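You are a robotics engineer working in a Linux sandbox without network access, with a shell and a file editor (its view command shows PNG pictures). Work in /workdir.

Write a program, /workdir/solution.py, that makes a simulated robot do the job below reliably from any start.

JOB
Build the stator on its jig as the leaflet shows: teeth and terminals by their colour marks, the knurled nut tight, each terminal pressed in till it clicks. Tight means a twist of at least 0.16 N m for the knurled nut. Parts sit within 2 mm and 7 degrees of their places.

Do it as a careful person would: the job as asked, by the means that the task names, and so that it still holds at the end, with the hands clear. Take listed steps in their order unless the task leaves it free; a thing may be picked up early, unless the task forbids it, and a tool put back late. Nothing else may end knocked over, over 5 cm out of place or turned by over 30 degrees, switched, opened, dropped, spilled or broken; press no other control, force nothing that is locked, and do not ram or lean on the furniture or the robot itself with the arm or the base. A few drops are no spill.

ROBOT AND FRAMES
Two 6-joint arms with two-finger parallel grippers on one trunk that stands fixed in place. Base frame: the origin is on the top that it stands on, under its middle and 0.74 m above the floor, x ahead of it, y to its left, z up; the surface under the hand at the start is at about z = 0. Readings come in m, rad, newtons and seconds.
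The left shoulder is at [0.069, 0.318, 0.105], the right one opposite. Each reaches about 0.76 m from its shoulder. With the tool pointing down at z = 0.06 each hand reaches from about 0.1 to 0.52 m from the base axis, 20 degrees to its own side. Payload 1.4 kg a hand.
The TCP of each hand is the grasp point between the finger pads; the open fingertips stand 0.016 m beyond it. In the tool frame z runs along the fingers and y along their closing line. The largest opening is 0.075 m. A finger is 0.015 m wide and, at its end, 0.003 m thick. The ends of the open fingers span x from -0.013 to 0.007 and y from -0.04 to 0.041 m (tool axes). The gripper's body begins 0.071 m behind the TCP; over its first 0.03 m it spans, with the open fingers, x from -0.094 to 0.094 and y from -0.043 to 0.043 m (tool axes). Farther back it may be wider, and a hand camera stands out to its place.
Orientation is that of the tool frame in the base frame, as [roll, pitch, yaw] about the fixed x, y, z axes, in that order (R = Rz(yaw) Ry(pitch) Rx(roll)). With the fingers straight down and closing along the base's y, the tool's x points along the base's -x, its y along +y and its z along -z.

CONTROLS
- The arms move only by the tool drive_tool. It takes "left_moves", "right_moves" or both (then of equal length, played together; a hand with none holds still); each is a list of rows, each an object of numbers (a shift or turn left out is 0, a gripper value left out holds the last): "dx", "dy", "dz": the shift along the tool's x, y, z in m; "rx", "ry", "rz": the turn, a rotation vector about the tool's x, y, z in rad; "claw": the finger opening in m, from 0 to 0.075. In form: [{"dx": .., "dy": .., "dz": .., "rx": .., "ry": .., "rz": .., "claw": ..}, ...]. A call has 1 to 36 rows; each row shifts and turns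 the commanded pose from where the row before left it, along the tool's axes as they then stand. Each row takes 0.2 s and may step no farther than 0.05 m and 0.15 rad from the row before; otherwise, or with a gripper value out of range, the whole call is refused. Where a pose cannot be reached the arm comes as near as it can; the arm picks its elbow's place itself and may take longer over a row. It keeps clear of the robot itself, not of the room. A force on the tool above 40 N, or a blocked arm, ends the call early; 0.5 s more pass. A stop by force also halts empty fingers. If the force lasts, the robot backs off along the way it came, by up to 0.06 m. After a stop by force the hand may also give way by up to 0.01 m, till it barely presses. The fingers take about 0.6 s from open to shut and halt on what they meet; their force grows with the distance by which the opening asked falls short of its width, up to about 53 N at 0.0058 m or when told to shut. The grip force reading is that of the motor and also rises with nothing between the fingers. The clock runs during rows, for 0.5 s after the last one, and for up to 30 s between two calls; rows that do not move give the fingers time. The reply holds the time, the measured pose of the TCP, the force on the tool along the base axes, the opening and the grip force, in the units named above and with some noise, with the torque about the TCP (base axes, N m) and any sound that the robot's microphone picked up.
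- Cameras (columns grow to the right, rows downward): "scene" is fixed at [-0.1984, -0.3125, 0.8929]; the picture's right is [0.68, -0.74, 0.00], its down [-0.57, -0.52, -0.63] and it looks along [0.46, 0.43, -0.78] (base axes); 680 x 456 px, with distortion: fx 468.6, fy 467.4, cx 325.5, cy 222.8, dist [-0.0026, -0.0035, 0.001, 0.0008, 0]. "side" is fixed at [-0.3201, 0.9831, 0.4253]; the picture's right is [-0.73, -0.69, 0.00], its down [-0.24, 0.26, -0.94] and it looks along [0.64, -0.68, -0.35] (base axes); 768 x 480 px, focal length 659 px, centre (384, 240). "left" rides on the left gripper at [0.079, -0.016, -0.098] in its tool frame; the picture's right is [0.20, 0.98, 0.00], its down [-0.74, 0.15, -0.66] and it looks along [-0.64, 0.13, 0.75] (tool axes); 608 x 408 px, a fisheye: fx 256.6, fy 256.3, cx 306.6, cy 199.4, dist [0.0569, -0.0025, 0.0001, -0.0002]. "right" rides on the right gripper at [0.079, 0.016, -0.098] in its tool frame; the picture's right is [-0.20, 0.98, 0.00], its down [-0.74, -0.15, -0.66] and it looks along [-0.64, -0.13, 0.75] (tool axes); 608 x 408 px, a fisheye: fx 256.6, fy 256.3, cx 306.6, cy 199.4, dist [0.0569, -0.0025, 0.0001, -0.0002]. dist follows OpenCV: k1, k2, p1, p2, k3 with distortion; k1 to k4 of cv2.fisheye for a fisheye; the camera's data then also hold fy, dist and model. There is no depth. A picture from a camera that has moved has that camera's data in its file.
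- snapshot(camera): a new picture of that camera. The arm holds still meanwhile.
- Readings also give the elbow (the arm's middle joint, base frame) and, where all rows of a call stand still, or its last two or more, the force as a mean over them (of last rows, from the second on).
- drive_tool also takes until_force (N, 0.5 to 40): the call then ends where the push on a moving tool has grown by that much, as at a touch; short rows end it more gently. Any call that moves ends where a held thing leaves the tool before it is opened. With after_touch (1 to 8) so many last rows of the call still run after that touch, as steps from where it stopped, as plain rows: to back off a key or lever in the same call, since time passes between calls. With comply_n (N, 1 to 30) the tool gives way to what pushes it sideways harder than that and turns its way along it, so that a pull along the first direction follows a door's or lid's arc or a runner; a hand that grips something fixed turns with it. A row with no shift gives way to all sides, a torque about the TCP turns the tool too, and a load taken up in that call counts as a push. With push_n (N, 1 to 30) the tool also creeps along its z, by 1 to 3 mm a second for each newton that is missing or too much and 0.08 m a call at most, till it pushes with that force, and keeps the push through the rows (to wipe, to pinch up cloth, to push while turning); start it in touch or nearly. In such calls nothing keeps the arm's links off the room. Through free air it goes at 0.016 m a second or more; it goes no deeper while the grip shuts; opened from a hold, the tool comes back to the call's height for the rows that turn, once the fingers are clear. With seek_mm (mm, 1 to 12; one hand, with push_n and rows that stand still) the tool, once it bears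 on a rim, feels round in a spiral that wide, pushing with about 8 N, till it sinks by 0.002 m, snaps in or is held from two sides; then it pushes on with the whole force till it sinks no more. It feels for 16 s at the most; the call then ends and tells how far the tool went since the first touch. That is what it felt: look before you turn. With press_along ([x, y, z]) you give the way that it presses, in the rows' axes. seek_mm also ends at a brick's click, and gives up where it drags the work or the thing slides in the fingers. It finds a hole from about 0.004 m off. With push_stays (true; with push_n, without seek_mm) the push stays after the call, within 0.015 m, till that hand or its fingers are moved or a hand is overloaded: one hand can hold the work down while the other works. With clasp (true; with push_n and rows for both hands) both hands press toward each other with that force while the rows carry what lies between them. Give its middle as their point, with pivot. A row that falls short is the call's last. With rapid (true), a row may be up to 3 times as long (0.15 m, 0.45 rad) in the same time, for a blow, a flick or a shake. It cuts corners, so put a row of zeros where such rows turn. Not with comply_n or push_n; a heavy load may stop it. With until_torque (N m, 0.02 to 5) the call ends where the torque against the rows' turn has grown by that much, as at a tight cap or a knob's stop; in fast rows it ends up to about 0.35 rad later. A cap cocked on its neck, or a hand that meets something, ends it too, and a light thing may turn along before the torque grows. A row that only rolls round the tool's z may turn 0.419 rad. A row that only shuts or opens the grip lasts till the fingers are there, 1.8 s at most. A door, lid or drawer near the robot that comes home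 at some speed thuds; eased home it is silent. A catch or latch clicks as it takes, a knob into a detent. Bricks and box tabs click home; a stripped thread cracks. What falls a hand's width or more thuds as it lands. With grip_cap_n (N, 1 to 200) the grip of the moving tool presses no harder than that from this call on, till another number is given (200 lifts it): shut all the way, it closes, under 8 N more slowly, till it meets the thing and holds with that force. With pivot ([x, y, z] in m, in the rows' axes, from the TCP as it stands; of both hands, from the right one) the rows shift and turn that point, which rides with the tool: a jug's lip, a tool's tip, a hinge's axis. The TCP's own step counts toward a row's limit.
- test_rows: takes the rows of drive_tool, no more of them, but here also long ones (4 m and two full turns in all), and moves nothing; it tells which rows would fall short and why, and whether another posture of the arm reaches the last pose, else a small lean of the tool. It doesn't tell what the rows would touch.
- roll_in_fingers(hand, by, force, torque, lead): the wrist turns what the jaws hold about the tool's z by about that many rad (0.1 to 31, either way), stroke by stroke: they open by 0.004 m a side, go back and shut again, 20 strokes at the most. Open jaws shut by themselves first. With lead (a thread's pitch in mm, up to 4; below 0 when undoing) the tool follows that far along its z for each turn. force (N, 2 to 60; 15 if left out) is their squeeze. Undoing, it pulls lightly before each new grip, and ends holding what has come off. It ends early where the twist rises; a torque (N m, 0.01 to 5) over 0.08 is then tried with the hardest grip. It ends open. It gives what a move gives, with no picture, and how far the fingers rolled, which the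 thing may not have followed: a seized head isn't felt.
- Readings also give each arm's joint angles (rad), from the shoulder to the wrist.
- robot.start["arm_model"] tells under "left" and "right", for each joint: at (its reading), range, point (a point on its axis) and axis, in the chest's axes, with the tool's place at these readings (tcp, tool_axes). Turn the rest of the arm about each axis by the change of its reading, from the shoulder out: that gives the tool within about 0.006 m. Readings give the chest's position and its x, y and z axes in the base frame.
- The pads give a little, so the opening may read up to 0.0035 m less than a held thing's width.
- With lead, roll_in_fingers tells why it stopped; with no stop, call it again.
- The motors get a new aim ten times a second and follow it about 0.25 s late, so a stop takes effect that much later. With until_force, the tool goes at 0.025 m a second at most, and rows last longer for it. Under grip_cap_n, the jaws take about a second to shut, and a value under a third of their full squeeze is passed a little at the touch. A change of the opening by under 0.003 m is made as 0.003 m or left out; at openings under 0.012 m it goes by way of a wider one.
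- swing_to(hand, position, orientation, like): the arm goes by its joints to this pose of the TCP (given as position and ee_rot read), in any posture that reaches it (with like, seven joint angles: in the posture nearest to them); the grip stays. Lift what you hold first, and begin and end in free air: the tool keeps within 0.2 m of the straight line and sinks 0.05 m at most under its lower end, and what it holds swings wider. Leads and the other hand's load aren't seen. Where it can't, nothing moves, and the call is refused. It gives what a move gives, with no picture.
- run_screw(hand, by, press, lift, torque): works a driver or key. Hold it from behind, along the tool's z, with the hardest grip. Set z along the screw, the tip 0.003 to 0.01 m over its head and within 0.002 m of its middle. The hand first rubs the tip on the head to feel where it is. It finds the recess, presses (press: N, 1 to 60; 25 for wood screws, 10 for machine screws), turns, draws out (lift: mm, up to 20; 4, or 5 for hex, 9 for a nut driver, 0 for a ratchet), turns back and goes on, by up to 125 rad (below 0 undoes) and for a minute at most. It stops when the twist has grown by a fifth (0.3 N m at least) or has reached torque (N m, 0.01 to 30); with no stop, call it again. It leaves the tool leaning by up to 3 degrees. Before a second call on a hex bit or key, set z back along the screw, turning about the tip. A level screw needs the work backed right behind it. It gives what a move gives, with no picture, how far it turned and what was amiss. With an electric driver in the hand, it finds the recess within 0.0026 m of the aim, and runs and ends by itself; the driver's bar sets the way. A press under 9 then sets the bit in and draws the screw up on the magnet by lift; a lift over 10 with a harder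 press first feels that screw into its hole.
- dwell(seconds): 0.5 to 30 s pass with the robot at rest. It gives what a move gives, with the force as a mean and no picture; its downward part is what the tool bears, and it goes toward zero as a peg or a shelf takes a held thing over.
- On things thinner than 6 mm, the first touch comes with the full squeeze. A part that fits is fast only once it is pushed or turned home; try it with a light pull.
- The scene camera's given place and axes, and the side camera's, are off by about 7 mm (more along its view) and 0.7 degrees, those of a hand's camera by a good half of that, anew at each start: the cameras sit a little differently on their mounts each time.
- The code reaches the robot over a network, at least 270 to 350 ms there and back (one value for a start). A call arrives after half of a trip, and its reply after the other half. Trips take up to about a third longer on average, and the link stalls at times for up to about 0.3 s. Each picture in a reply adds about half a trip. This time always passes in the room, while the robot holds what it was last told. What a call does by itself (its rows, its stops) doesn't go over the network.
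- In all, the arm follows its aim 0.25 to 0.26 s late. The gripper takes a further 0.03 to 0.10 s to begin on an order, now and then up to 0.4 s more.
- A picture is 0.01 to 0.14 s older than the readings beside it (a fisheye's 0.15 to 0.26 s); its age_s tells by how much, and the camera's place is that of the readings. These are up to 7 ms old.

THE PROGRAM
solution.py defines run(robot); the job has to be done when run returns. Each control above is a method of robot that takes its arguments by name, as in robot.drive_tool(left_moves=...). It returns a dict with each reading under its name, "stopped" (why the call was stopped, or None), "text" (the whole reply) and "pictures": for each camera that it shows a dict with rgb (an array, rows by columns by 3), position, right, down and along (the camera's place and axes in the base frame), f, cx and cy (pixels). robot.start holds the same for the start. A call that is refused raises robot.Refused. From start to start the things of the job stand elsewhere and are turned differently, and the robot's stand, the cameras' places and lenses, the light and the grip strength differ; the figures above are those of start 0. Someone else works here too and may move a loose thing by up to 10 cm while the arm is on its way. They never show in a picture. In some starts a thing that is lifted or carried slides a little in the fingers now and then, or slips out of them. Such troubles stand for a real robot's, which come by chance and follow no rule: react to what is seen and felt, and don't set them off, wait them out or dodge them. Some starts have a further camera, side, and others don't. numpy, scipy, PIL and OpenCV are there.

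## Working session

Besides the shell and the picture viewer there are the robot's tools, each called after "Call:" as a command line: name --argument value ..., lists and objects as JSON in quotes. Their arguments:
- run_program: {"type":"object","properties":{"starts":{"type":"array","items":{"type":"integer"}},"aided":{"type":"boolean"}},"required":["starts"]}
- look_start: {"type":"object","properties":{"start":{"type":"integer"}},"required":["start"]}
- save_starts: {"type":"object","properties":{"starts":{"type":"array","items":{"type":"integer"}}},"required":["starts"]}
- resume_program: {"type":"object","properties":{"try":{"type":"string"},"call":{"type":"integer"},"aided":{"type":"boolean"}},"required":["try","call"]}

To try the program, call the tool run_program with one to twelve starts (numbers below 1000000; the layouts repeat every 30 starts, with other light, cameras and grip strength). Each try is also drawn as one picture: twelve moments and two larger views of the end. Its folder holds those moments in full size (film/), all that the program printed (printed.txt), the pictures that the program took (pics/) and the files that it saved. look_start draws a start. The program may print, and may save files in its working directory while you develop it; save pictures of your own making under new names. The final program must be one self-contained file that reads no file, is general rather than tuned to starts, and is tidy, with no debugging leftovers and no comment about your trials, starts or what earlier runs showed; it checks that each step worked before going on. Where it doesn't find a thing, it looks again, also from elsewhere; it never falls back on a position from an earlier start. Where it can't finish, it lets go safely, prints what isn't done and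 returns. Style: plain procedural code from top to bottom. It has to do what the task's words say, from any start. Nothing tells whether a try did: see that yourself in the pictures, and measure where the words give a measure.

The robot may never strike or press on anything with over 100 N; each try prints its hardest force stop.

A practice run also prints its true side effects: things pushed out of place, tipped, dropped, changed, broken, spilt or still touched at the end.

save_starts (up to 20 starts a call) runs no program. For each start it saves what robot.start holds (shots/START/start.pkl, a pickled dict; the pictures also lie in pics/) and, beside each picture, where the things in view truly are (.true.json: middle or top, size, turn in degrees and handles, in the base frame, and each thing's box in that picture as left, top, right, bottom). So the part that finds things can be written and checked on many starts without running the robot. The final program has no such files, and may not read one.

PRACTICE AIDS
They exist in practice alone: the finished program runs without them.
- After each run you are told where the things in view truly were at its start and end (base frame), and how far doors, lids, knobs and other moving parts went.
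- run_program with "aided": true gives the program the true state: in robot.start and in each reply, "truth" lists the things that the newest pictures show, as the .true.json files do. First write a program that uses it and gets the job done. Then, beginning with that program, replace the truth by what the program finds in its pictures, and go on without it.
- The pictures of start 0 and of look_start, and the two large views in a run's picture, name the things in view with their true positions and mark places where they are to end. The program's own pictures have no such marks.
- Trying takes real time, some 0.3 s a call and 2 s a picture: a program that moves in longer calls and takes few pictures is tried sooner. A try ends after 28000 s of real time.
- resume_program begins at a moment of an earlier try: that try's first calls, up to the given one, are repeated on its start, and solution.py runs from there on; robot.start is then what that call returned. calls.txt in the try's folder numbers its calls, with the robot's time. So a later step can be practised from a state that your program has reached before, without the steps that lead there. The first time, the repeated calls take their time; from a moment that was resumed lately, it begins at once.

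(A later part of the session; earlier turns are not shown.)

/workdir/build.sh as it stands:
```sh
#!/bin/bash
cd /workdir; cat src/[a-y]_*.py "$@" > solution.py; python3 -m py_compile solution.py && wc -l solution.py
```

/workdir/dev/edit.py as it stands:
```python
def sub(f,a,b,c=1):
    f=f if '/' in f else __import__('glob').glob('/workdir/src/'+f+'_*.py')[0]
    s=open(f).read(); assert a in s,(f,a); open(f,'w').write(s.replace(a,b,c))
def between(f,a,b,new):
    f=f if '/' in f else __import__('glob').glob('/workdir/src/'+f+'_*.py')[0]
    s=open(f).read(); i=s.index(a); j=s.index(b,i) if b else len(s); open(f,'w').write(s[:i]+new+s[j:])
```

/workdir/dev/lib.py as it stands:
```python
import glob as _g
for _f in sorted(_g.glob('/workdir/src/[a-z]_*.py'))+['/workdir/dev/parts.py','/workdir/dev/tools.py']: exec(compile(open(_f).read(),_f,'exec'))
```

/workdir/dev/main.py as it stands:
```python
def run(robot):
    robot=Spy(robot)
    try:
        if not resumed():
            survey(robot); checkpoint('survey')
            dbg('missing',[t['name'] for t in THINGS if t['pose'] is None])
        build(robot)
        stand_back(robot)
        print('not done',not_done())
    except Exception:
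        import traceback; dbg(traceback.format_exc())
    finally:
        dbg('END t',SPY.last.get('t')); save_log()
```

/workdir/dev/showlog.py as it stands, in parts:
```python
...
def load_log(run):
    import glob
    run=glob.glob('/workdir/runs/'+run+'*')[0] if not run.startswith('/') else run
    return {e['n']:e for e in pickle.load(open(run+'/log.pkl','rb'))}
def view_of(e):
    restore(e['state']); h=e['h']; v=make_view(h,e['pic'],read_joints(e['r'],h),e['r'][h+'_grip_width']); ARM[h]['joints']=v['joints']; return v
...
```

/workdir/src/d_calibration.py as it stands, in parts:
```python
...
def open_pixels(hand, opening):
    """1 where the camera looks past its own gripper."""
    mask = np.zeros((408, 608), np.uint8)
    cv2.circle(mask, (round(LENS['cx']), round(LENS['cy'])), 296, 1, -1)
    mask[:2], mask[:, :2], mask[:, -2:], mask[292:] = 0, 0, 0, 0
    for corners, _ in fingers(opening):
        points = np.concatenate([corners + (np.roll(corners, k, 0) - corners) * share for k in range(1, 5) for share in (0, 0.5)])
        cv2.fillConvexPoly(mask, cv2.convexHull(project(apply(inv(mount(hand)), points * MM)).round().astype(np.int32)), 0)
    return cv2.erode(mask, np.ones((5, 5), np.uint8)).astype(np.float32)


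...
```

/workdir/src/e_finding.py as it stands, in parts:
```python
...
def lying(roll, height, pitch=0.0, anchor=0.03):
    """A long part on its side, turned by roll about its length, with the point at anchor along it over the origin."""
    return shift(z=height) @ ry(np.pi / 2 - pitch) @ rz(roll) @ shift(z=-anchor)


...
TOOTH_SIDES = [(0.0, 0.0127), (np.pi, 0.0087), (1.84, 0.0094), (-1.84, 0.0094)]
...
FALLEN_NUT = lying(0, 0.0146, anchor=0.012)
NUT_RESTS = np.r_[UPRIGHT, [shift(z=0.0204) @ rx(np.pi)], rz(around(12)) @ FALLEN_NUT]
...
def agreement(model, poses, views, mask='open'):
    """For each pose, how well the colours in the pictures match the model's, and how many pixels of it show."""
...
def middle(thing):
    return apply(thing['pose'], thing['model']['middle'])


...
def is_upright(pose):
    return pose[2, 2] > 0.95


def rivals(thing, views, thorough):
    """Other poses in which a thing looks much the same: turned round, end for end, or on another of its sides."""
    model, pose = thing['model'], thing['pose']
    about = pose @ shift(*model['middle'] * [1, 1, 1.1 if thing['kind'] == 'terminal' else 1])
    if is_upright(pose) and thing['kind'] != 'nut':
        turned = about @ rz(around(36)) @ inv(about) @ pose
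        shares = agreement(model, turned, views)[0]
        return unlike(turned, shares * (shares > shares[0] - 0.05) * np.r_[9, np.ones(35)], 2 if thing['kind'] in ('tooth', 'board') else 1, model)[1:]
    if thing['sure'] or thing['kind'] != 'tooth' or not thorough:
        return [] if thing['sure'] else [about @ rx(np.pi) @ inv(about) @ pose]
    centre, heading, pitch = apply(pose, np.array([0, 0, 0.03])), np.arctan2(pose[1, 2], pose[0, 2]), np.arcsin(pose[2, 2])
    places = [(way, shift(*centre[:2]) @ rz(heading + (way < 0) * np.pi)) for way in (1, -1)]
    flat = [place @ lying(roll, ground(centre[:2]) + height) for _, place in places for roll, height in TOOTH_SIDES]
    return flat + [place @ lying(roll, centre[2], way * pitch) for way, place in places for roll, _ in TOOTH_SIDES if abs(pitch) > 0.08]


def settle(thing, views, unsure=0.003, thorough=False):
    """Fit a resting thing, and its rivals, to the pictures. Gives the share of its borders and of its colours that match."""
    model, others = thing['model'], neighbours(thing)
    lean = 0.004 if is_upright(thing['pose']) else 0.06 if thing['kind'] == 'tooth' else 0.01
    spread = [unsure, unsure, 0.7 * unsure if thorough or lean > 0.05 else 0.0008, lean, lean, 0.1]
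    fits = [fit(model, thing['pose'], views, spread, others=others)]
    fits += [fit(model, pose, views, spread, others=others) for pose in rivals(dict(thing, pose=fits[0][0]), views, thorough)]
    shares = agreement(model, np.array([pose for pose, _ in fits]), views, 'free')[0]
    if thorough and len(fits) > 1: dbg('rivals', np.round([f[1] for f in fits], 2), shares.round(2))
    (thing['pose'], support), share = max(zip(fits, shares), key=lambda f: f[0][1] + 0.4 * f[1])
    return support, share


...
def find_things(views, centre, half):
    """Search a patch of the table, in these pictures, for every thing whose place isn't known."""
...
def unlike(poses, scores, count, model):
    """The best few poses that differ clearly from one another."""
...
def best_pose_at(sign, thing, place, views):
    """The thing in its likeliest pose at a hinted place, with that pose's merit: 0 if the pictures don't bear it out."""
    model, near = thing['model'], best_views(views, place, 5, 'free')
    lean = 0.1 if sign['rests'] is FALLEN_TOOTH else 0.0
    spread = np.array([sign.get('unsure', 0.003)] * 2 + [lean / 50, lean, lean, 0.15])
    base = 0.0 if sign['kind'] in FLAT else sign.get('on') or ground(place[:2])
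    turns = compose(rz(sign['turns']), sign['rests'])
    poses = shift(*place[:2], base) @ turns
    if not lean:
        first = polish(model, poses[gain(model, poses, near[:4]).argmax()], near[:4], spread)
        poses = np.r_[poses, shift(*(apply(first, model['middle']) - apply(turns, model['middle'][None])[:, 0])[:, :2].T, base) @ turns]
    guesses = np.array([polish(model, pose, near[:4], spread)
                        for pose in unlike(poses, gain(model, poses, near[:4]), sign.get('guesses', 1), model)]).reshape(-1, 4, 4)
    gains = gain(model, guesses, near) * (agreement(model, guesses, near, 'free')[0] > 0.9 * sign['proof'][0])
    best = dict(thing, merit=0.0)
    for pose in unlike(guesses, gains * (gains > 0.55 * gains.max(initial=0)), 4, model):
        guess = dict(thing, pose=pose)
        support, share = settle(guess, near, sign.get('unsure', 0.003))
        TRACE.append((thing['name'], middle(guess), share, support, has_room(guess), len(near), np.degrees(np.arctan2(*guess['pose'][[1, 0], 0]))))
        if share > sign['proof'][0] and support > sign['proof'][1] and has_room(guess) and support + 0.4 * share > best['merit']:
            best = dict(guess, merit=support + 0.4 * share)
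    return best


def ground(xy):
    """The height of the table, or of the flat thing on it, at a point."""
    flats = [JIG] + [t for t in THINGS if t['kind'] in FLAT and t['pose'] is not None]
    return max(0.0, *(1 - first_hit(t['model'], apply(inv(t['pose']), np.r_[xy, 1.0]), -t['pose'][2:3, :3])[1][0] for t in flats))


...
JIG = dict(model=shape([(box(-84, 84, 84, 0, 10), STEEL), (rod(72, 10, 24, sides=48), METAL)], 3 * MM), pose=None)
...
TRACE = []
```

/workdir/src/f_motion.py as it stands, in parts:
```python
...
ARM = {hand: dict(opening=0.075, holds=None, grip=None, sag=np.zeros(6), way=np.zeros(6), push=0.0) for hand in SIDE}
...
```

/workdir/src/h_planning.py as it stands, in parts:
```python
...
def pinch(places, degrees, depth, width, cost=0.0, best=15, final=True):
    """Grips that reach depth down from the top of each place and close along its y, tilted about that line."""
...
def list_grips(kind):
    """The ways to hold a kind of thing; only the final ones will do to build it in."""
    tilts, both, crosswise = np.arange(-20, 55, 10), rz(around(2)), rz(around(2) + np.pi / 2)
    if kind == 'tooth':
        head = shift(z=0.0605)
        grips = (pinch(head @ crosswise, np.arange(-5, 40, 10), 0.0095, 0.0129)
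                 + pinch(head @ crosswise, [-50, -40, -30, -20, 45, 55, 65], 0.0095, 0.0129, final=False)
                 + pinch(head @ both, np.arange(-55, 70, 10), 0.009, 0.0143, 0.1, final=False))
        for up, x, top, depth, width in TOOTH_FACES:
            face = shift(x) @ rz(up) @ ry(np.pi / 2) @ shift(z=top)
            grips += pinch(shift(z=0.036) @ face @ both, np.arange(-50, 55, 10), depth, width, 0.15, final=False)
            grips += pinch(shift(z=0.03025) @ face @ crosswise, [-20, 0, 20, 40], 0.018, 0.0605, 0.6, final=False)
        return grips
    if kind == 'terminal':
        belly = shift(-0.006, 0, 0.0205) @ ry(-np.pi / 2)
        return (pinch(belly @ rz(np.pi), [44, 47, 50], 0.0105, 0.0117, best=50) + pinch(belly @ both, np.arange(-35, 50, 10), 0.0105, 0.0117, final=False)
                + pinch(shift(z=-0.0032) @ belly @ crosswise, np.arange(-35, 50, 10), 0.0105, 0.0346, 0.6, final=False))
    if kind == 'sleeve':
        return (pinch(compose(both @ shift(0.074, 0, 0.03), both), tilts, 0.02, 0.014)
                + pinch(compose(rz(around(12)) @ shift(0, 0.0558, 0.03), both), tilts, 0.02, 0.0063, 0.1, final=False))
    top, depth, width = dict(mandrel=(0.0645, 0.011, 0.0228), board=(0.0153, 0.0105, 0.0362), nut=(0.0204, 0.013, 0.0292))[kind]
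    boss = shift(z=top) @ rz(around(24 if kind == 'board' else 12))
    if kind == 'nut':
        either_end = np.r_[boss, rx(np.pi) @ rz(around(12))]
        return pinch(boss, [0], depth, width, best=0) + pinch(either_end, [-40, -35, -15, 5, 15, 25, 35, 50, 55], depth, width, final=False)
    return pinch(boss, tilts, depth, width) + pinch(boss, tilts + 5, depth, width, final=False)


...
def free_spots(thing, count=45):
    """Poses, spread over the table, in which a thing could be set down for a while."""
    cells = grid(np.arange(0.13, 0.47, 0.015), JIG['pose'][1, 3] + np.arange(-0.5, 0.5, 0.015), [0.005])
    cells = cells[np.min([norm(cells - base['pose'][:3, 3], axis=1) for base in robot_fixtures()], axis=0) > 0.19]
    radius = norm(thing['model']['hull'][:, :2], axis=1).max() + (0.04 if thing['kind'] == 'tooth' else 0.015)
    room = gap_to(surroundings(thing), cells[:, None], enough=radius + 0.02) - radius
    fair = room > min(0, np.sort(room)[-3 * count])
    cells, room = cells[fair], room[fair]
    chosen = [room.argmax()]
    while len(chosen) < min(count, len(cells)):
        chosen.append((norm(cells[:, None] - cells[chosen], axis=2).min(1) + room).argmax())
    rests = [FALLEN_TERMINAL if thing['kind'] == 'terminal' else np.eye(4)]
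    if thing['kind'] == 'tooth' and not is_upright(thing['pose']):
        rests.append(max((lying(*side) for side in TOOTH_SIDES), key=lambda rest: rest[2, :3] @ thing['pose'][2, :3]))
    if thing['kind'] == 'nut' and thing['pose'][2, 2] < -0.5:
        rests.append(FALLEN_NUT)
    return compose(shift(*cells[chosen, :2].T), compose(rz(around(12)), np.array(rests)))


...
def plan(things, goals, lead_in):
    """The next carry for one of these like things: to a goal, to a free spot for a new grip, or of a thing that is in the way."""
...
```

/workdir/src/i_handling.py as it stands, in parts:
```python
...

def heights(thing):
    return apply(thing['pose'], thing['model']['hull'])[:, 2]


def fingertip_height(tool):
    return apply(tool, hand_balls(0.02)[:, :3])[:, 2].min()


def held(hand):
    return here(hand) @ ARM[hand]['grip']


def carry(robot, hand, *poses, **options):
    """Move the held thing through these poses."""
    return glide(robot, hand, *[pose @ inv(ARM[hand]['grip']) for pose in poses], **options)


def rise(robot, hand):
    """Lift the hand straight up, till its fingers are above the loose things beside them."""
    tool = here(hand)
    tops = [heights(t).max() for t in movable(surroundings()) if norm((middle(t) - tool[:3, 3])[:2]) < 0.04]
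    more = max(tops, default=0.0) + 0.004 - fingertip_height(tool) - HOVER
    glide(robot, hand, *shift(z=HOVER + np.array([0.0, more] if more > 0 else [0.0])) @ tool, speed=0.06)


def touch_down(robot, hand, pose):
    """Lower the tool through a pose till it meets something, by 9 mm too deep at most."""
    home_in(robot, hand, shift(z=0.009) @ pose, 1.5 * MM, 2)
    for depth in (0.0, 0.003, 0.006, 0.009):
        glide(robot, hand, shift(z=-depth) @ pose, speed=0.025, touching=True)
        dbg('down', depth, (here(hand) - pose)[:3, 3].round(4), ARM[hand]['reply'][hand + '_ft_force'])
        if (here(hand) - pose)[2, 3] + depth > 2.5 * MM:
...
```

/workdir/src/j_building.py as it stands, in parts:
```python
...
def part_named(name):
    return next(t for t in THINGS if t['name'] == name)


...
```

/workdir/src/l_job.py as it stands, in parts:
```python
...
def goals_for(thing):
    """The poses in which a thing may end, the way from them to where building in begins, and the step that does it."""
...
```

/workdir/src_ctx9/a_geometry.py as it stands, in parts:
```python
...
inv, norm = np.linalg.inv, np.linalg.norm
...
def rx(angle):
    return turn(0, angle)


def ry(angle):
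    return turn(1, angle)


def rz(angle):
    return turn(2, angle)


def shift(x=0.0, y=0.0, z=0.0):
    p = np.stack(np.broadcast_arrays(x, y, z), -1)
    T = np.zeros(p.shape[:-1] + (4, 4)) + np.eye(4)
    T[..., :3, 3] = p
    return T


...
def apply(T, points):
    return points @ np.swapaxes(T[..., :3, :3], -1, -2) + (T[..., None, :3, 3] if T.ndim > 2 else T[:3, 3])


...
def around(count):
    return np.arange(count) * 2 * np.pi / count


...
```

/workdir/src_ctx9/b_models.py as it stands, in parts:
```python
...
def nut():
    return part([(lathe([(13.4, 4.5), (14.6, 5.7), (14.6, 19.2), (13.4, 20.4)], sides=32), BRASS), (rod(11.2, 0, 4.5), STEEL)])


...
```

```bash
cd /workdir && cat > /tmp/ed2.py <<'E'
exec(open('/workdir/dev/edit.py').read())
between('e','def rivals(','def settle(','''def heights(thing):
    return apply(thing['pose'], thing['model']['hull'])[:, 2]


def rests_at(model, rests, point, base):
    """These resting poses on a surface at height base, each with the thing's middle over the point."""
    return shift(*(point - apply(rests, model['middle'][None])[:, 0])[:, :2].T, base) @ rests


def rivals(thing, views, thorough):
    """Other poses in which a thing looks much the same: turned round, end for end, or on another of its sides."""
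    model, pose, kind = thing['model'], thing['pose'], thing['kind']
    about = pose @ shift(*model['middle'] * [1, 1, 1.1 if kind == 'terminal' else 1])
    if is_upright(pose) and kind != 'nut':
        turned = about @ rz(around(36)) @ inv(about) @ pose
        shares = agreement(model, turned, views)[0]
        scores = shares * (shares > shares[0] - 0.05) * np.r_[9, np.ones(35)]
        return unlike(turned, scores, 2 if kind in ('tooth', 'board') else 1, model)[1:]
    if thing['sure']:
        return []
    if kind == 'terminal' or not thorough:
        return [about @ rx(np.pi) @ inv(about) @ pose]
    if kind == 'nut':
        return [rest for rest in rests_at(model, NUT_RESTS, middle(thing), heights(thing).min()) if rest[:3, 2] @ pose[:3, 2] < 0.9]
    centre, heading, pitch = apply(pose, np.array([0, 0, 0.03])), np.arctan2(pose[1, 2], pose[0, 2]), np.arcsin(pose[2, 2])
    places = [(way, shift(*centre[:2]) @ rz(heading + (way < 0) * np.pi)) for way in (1, -1)]
    flat = [place @ lying(roll, ground(centre[:2]) + height) for _, place in places for roll, height in TOOTH_SIDES]
    return flat + [place @ lying(roll, centre[2], way * pitch) for way, place in places for roll, _ in TOOTH_SIDES if abs(pitch) > 0.08]


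''')
between('i','def heights(','def fingertip_height','')
sub('e',"poses = np.r_[poses, shift(*(apply(first, model['middle']) - apply(turns, model['middle'][None])[:, 0])[:, :2].T, base) @ turns]","poses = np.r_[poses, rests_at(model, turns, apply(first, model['middle']), base)]")
E
python3 /tmp/ed2.py; ./build.sh dev/spy.py dev/main.py; cat > t73.py <<'E'
exec(open('dev/showlog.py').read())
L=load_log('034_start31')
for lo,hi,ins in ((539,549,(552,556)),(557,566,(569,574)),(575,584,(587,592)),(612,619,())):
    V=[view_of(e) for n,e in L.items() if lo<=n<=hi]; nut=part_named('nut'); nut['pose']=None; nut['sure']=False
    for a in ARM.values(): a['holds']=None
    find_things(V,[0.14,-0.117] if lo<600 else JIG['pose'][:2,3],(0.17,0.17)); P=nut['pose']
    print(lo,P if P is None else (middle(nut),P[:3,2],nut['merit']),[(round(float(r[2]),2),round(float(r[3]),2)) for r in TRACE][:6]); TRACE.clear()
    ims=[]
    for n in ins:
        v=view_of(L[n]); old=nut['pose']; print('  from old',settle(nut,[v],0.005,True),middle(nut),nut['pose'][:3,2]); nut['pose']=P; print('  from new',settle(nut,[v],0.005,True),middle(nut),nut['pose'][:3,2])
for n in (534,551):
    if n in L: v=view_of(L[n]); print(settle(nut,[v],0.005,True),nut['pose'][:3,2])
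for r in ('034_start38','034_start40','032_start3','032_start4','032_start7'):
    L2=load_log(r); ns=[int(l.split(']')[0][1:]) for l in open(f'runs/{r}/debug.txt') if 'inspect nut' in l]
    for n in ns: v=view_of(L2[n]); nut=part_named('nut'); print(r,n,settle(nut,[v],0.005,True),nut['pose'][:3,2])
view_of(L[569]); nut=part_named('nut'); 
for name,P in (('lying',shift(0.14,-0.117)@rz(2.0)@FALLEN_NUT),('upturned',shift(0.2,-0.15)@NUT_RESTS[1]),('lying',shift(0.4,0.4)@rz(0.3)@FALLEN_NUT)):
    nut['pose']=P; t0=time.process_time()
    for k in range(5):
        p=plan([nut],*goals_for(nut)[:2])
        if p is None: print('NONE'); break
        print(name,p['hand'],p['grip'],round(p['cost'],1),p['final'],p['target'][:3,3],p['target'][:3,2],round(time.process_time()-t0)); nut['pose']=p['target']
        if p['final']: break
E
export OMP_NUM_THREADS=1 OPENBLAS_NUM_THREADS=1; python3 t73.py 2>&1 | sed 's/np.float64//g; s/np.float32//g' | cut -c1-220
```

```text
2221 solution.py
539 (array([ 0.143 , -0.1163,  0.0146]), array([-0.8862, -0.4632, -0.0037]), (0.9609173168663596)) [(0.96, 0.57), (0.68, 0.33), (0.94, 0.59)]
[0] rivals [0.19 0.15 0.16 0.4  0.17 0.18 0.26 0.14 0.14 0.29 0.23 0.18 0.23 0.19] [0.56 0.51 0.38 0.98 0.7  0.58 0.63 0.41 0.64 0.94 0.56 0.54 0.34 0.65]
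  from old ((0.3954330479236881), (0.9752182111599715)) [ 0.1452 -0.1223  0.004 ] [ 0.8466  0.5322 -0.0003]
[0] rivals [0.29 0.21 0.13 0.11 0.4  0.2  0.19 0.24 0.15 0.16 0.26 0.11 0.2  0.18] [0.92 0.62 0.42 0.72 0.98 0.59 0.65 0.65 0.63 0.86 0.58 0.76 0.62 0.6 ]
  from new ((0.39509064194435967), (0.975862171132423)) [ 0.1472 -0.1259  0.0061] [ 0.8564  0.5164 -0.0009]
[0] rivals [0.14 0.14 0.21 0.41 0.16 0.14 0.17 0.23 0.14 0.3  0.19 0.11 0.16 0.18] [0.51 0.42 0.83 0.97 0.61 0.72 0.64 0.87 0.86 0.96 0.7  0.52 0.58 0.36]
  from old ((0.40550509943625423), (0.9716839911984805)) [ 0.1414 -0.1217  0.0103] [ 0.8862  0.4634 -0.0015]
[0] rivals [0.33 0.24 0.21 0.17 0.55 0.18 0.18 0.2  0.22 0.19 0.25 0.27 0.12] [0.95 0.98 0.68 0.81 0.98 0.78 0.64 0.4  0.89 0.75 0.1  0.6  0.68]
  from new ((0.55377293007298), (0.9778285431231704)) [ 0.1456 -0.1309  0.0046] [ 0.8635  0.5041 -0.015 ]
557 (array([ 0.141 , -0.1155,  0.0155]), array([-0.8866, -0.4624, -0.011 ]), (0.8854725569595143)) [(0.92, 0.51), (0.92, 0.52)]
[0] rivals [0.22 0.16 0.15 0.33 0.18 0.26 0.22 0.12 0.24 0.36 0.26 0.22 0.25 0.16] [0.59 0.42 0.66 0.71 0.74 0.56 0.56 0.62 0.9  0.96 0.96 0.79 0.66 0.55]
  from old ((0.36194706159008433), (0.9550892639511537)) [ 0.1451 -0.1144  0.0199] [-0.871  -0.4913  0.0008]
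[0] rivals [0.34 0.2  0.16 0.15 0.37 0.2  0.2  0.28 0.16 0.18 0.21 0.21 0.24 0.16] [0.96 0.63 0.44 0.48 0.7  0.75 0.76 0.48 0.62 0.83 0.94 0.69 0.66 0.55]
  from new ((0.3437745596513294), (0.9591639906251568)) [ 0.145  -0.1146  0.0195] [-0.8693 -0.4942 -0.006 ]
[0] rivals [0.16 0.17 0.12 0.19 0.17 0.14 0.15 0.1  0.11 0.19 0.12 0.15 0.15 0.15] [0.49 0.3  0.51 0.68 0.66 0.57 0.58 0.49 0.75 0.98 0.92 0.7  0.57 0.43]
  from old ((0.19140546746306766), (0.9785143058605067)) [ 0.1436 -0.1163  0.0186] [-0.8491 -0.5282  0.    ]
[0] rivals [0.19 0.15 0.18 0.15 0.22 0.16 0.12 0.14 0.1  0.12 0.12 0.16 0.14 0.16] [0.98 0.48 0.3  0.51 0.66 0.66 0.56 0.58 0.47 0.85 0.92 0.7  0.57 0.43]
  from new ((0.1934926711998351), (0.9773839435066787)) [ 0.1436 -0.1164  0.0185] [-0.8483 -0.5294 -0.0116]
575 (array([ 0.1406, -0.1147,  0.0145]), array([-0.8927, -0.4506, -0.0069]), (0.9732865067505445)) [(0.88, 0.62), (0.9, 0.36), (0.88, 0.59)]
[0] rivals [0.25 0.18 0.15 0.3  0.23 0.14 0.18 0.23 0.27 0.59 0.36 0.16 0.18 0.19] [0.9  0.66 0.77 0.89 0.84 0.94 0.93 0.85 0.89 0.98 0.98 0.92 0.68 0.75]
  from old ((0.5868059356954176), (0.9785415764157043)) [ 0.1448 -0.1146  0.019 ] [-0.8466 -0.5322 -0.001 ]
[0] rivals [0.6  0.22 0.21 0.16 0.24 0.24 0.13 0.16 0.22 0.27 0.31 0.17 0.2  0.24] [0.98 0.88 0.61 0.76 0.8  0.84 0.93 0.92 0.7  0.84 0.95 0.93 0.69 0.73]
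  from new ((0.6021038604437856), (0.9780968683750122)) [ 0.1446 -0.1146  0.0193] [-0.8493 -0.5277 -0.0133]
[0] rivals [0.23 0.18 0.13 0.24 0.16 0.12 0.26 0.22 0.23 0.47 0.34 0.14 0.18 0.16] [0.94 0.74 0.86 0.9  0.8  0.94 0.93 0.85 0.94 0.98 0.96 0.69 0.69 0.77]
  from old ((0.4670765507202198), (0.9779652923769231)) [ 0.1439 -0.1153  0.0194] [-0.8462 -0.5328 -0.0013]
[0] rivals [0.48 0.2  0.17 0.12 0.18 0.13 0.12 0.25 0.21 0.2  0.26 0.14 0.17 0.16] [0.98 0.86 0.74 0.85 0.75 0.81 0.82 0.94 0.85 0.81 0.95 0.71 0.69 0.76]
  from new ((0.4825094963383463), (0.9781674947639432)) [ 0.1438 -0.1153  0.0194] [-0.8511 -0.5248 -0.0144]
612 None []
[0] rivals [0.51 0.23 0.16 0.2  0.21 0.2  0.2  0.22 0.15 0.17 0.13 0.25 0.25 0.16] [0.99 0.68 0.93 0.92 0.97 0.95 0.85 0.94 0.93 0.92 0.78 0.81 0.81 0.82]
((0.5093851437875517), (0.9855447670735087)) [ 0.0001 -0.0004  1.    ]
[0] rivals [0.76 0.4  0.31 0.25 0.2  0.18 0.29 0.38 0.34 0.24 0.19 0.2  0.25 0.28] [0.98 0.67 0.81 0.8  0.93 0.92 0.97 0.94 0.85 0.94 0.93 0.92 0.76 0.8 ]
034_start38 629 ((0.7626032701666094), (0.9830195898773595)) [ 0.0005 -0.0004  1.    ]
[0] rivals [0.75 0.37 0.26 0.22 0.19 0.23 0.26 0.32 0.34 0.3  0.21 0.21 0.15 0.26] [0.98 0.76 0.8  0.82 0.92 0.96 0.96 0.97 0.85 0.94 0.94 0.86 0.81 0.81]
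034_start38 632 ((0.7545513369578464), (0.9811037552169808)) [ 0.0006 -0.0004  1.    ]
[0] rivals [0.75 0.3  0.41 0.28 0.31 0.25 0.34 0.36 0.58 0.31 0.34 0.19 0.24 0.31] [0.97 0.75 0.74 0.74 0.83 0.91 0.94 0.98 0.97 0.94 0.93 0.84 0.81 0.75]
034_start40 556 ((0.7454577100180929), (0.9719100690562411)) [0.001  0.0001 1.    ]
[0] rivals [0.71 0.18 0.26 0.19 0.28 0.22 0.31 0.26 0.38 0.25 0.29 0.17 0.25 0.23] [0.97 0.75 0.75 0.75 0.83 0.89 0.96 0.97 0.96 0.97 0.93 0.82 0.82 0.76]
034_start40 560 ((0.7120399481023384), (0.9732156811695473)) [0.0017 0.     1.    ]
[0] rivals [0.74 0.3  0.3  0.26 0.24 0.25 0.32 0.44 0.25 0.25 0.26 0.3  0.37 0.44] [0.97 0.76 0.95 0.93 0.85 0.84 0.75 0.74 0.74 0.83 0.91 0.96 0.97 0.97]
034_start40 573 ((0.7396653914854585), (0.9669117663330771)) [-0.0002  0.0005  1.    ]
[0] rivals [0.58 0.36 0.15 0.19 0.26 0.33 0.33 0.25 0.17 0.19 0.26 0.27 0.25 0.2 ] [0.97 0.67 0.91 0.92 0.96 0.94 0.86 0.94 0.92 0.9  0.75 0.8  0.8  0.8 ]
034_start40 576 ((0.579760726773997), (0.9737376299196628)) [-0.0001  0.0004  1.    ]
[0] rivals [0.56 0.25 0.15 0.21 0.3  0.3  0.27 0.22 0.16 0.19 0.19 0.25 0.27 0.19] [0.97 0.67 0.91 0.95 0.96 0.93 0.84 0.94 0.91 0.83 0.66 0.8  0.8  0.72]
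034_start40 582 ((0.5582724267146958), (0.9653584414859003)) [0.0002 0.0001 1.    ]
[0] rivals [0.63 0.39 0.21 0.21 0.36 0.25 0.2  0.19 0.25 0.27 0.35 0.32 0.25 0.2 ] [0.98 0.66 0.88 0.8  0.8  0.81 0.81 0.92 0.97 0.96 0.94 0.87 0.94 0.92]
032_start3 469 ((0.6280499387567726), (0.9774179482495011)) [0.0009 0.     1.    ]
[0] rivals [0.55 0.31 0.21 0.14 0.24 0.19 0.18 0.12 0.23 0.25 0.32 0.24 0.26 0.19] [0.98 0.71 0.85 0.82 0.74 0.72 0.82 0.81 0.95 0.95 0.97 0.92 0.95 0.9 ]
032_start3 475 ((0.553103495321956), (0.9755744287953583)) [0.0009 0.0002 1.    ]
[0] rivals [0.59 0.4  0.19 0.19 0.27 0.27 0.14 0.21 0.23 0.3  0.25 0.29 0.22 0.19] [0.98 0.66 0.81 0.79 0.81 0.82 0.82 0.93 0.96 0.97 0.95 0.89 0.94 0.93]
032_start4 462 ((0.5945270497560344), (0.9799286490514935)) [ 0.0007 -0.0004  1.    ]
[0] rivals [0.62 0.31 0.17 0.18 0.27 0.15 0.21 0.15 0.23 0.25 0.26 0.25 0.25 0.18] [0.99 0.68 0.84 0.81 0.74 0.79 0.82 0.93 0.95 0.96 0.94 0.92 0.95 0.91]
032_start4 466 ((0.6169326872493874), (0.9880561818387145)) [ 0.0009 -0.      1.    ]
[0] rivals [0.78 0.45 0.21 0.29 0.35 0.34 0.27 0.21 0.15 0.19 0.3  0.3  0.18 0.22] [0.99 0.67 0.93 0.97 0.94 0.86 0.94 0.95 0.89 0.8  0.81 0.81 0.82 0.92]
032_start7 475 ((0.775451182402678), (0.9853791458415248)) [ 0.0006 -0.0004  1.    ]
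[0] rivals [0.58 0.28 0.19 0.21 0.32 0.26 0.22 0.17 0.17 0.15 0.13 0.27 0.16 0.15] [0.99 0.8  0.97 0.97 0.96 0.89 0.95 0.94 0.86 0.76 0.33 0.74 0.8  0.83]
032_start7 480 ((0.5750531398001306), (0.9869234295964665)) [ 0.0003 -0.0009  1.    ]
lying right (np.int64(1), np.int64(19)) 3.8 False [ 0.16  -0.103  0.   ] [0. 0. 1.] 6
lying left (np.int64(0), np.int64(0)) 1.1 True [0.2756 0.2326 0.0995] [0. 0. 1.] 6
upturned right (np.int64(1), np.int64(127)) 3.5 False [ 0.37   -0.28    0.0146] [0. 1. 0.] 20
upturned right (np.int64(1), np.int64(19)) 2.3 False [ 0.16  -0.103  0.   ] [0. 0. 1.] 21
upturned left (np.int64(0), np.int64(0)) 1.1 True [0.2756 0.2326 0.0995] [0. 0. 1.] 21
NONE
```

```bash
cd /workdir && cat > /tmp/ed3.py <<'E'
exec(open('/workdir/dev/edit.py').read())
sub('h','''        either_end = np.r_[boss, rx(np.pi) @ rz(around(12))]
        return pinch(boss, [0], depth, width, best=0) + pinch(either_end, [-40, -35, -15, 5, 15, 25, 35, 50, 55], depth, width, final=False)
''','''        either_end, belly = np.r_[boss, rx(np.pi) @ rz(around(12))], shift(-0.0146, 0, 0.0125) @ ry(-np.pi / 2)
        return (pinch(boss, [0], depth, width, best=0) + pinch(belly @ both, np.arange(-30, 40, 10), 0.021, width, final=False)
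                + pinch(either_end, [-40, -35, -15, 5, 15, 25, 35, 50, 55], depth, width, final=False))
''')
sub('h',"if thing['kind'] == 'nut' and thing['pose'][2, 2] < -0.5:","if thing['kind'] == 'nut' and not is_upright(thing['pose']):")
E
python3 /tmp/ed3.py; ./build.sh dev/spy.py dev/main.py; cat > t74.py <<'E'
exec(open('dev/showlog.py').read())
L=load_log('034_start31'); view_of(L[569]); nut=part_named('nut'); rng=np.random.default_rng(int(sys.argv[1]))
for i in range(7):
    nut['pose']=np.eye(4); S=free_spots(nut); P=shift(*S[rng.integers(len(S))][:3,3])@rz(rng.uniform(0,6.3))@FALLEN_NUT
    nut['pose']=P; t0=time.process_time(); o=f'{P[:2,3]} {P[:2,2].round(1)}'
    for k in range(5):
        p=plan([nut],*goals_for(nut)[:2])
        if p is None: o+=' NONE'; break
        o+=f" {p['hand']} g{p['grip'][1]} {p['cost']:.1f} up{p['target'][2,2]:.0f}"; nut['pose']=p['target']
        if p['final']: break
    print(o,round(time.process_time()-t0))
E
export OMP_NUM_THREADS=1 OPENBLAS_NUM_THREADS=1; python3 t74.py 1 & python3 t74.py 2; wait
```

```text
2222 solution.py
[ 0.3585 -0.2645] [ 1.  -0.3] right g16 3.3 up0 right g33 2.3 up1 left g0 1.1 up1 41
[0.3476 0.5025] [0.6 0.8] left g16 3.3 up0 left g33 2.2 up1 left g6 1.0 up1 28
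[ 0.3896 -0.1291] [-0.4  0.9] left g24 3.3 up0 left g33 2.2 up1 left g6 1.0 up1 49
[0.3207 0.6415] [-0.9  0.5] left g33 2.3 up1 left g6 1.0 up1 9
[0.4401 0.3106] [-0.8  0.5] left g23 3.3 up0 left g33 2.2 up1 left g6 1.0 up1 28
[ 0.3964 -0.1142] [-0.9 -0.3] right g23 3.4 up0 right g33 2.3 up1 left g0 1.1 up1 42
[0.4596 0.734 ] [ 0. -1.] left g33 4.0 up1 left g6 1.0 up1 14
[ 0.3887 -0.1295] [-0.3  1. ] left g24 3.4 up0 left g33 2.2 up1 left g6 1.0 up1 48
[0.3501 0.1029] [ 0.4 -0.9] right g33 2.4 up1 left g0 1.1 up1 16
[0.2146 0.5641] [-0.8 -0.6] left g23 3.2 up0 left g33 2.2 up1 left g6 1.0 up1 29
[ 0.1615 -0.0911] [-0.1 -1. ] left g16 3.3 up0 left g33 2.2 up1 left g6 1.0 up1 36
[0.1937 0.6129] [0.9 0.3] left g16 3.3 up0 left g33 2.2 up1 left g6 1.0 up1 31
[0.1619 0.1251] [-0.2  1. ] left g23 3.3 up0 left g33 2.2 up1 left g6 1.0 up1 32
[ 0.276  -0.2633] [-0.9 -0.4] right g23 3.4 up0 right g33 2.3 up1 left g0 1.1 up1 33
```

```bash
cd /workdir && ./build.sh dev/spy.py dev/main.py && python3 -m pyflakes solution.py
```

```text
2222 solution.py
python3.13: No module named pyflakes
```

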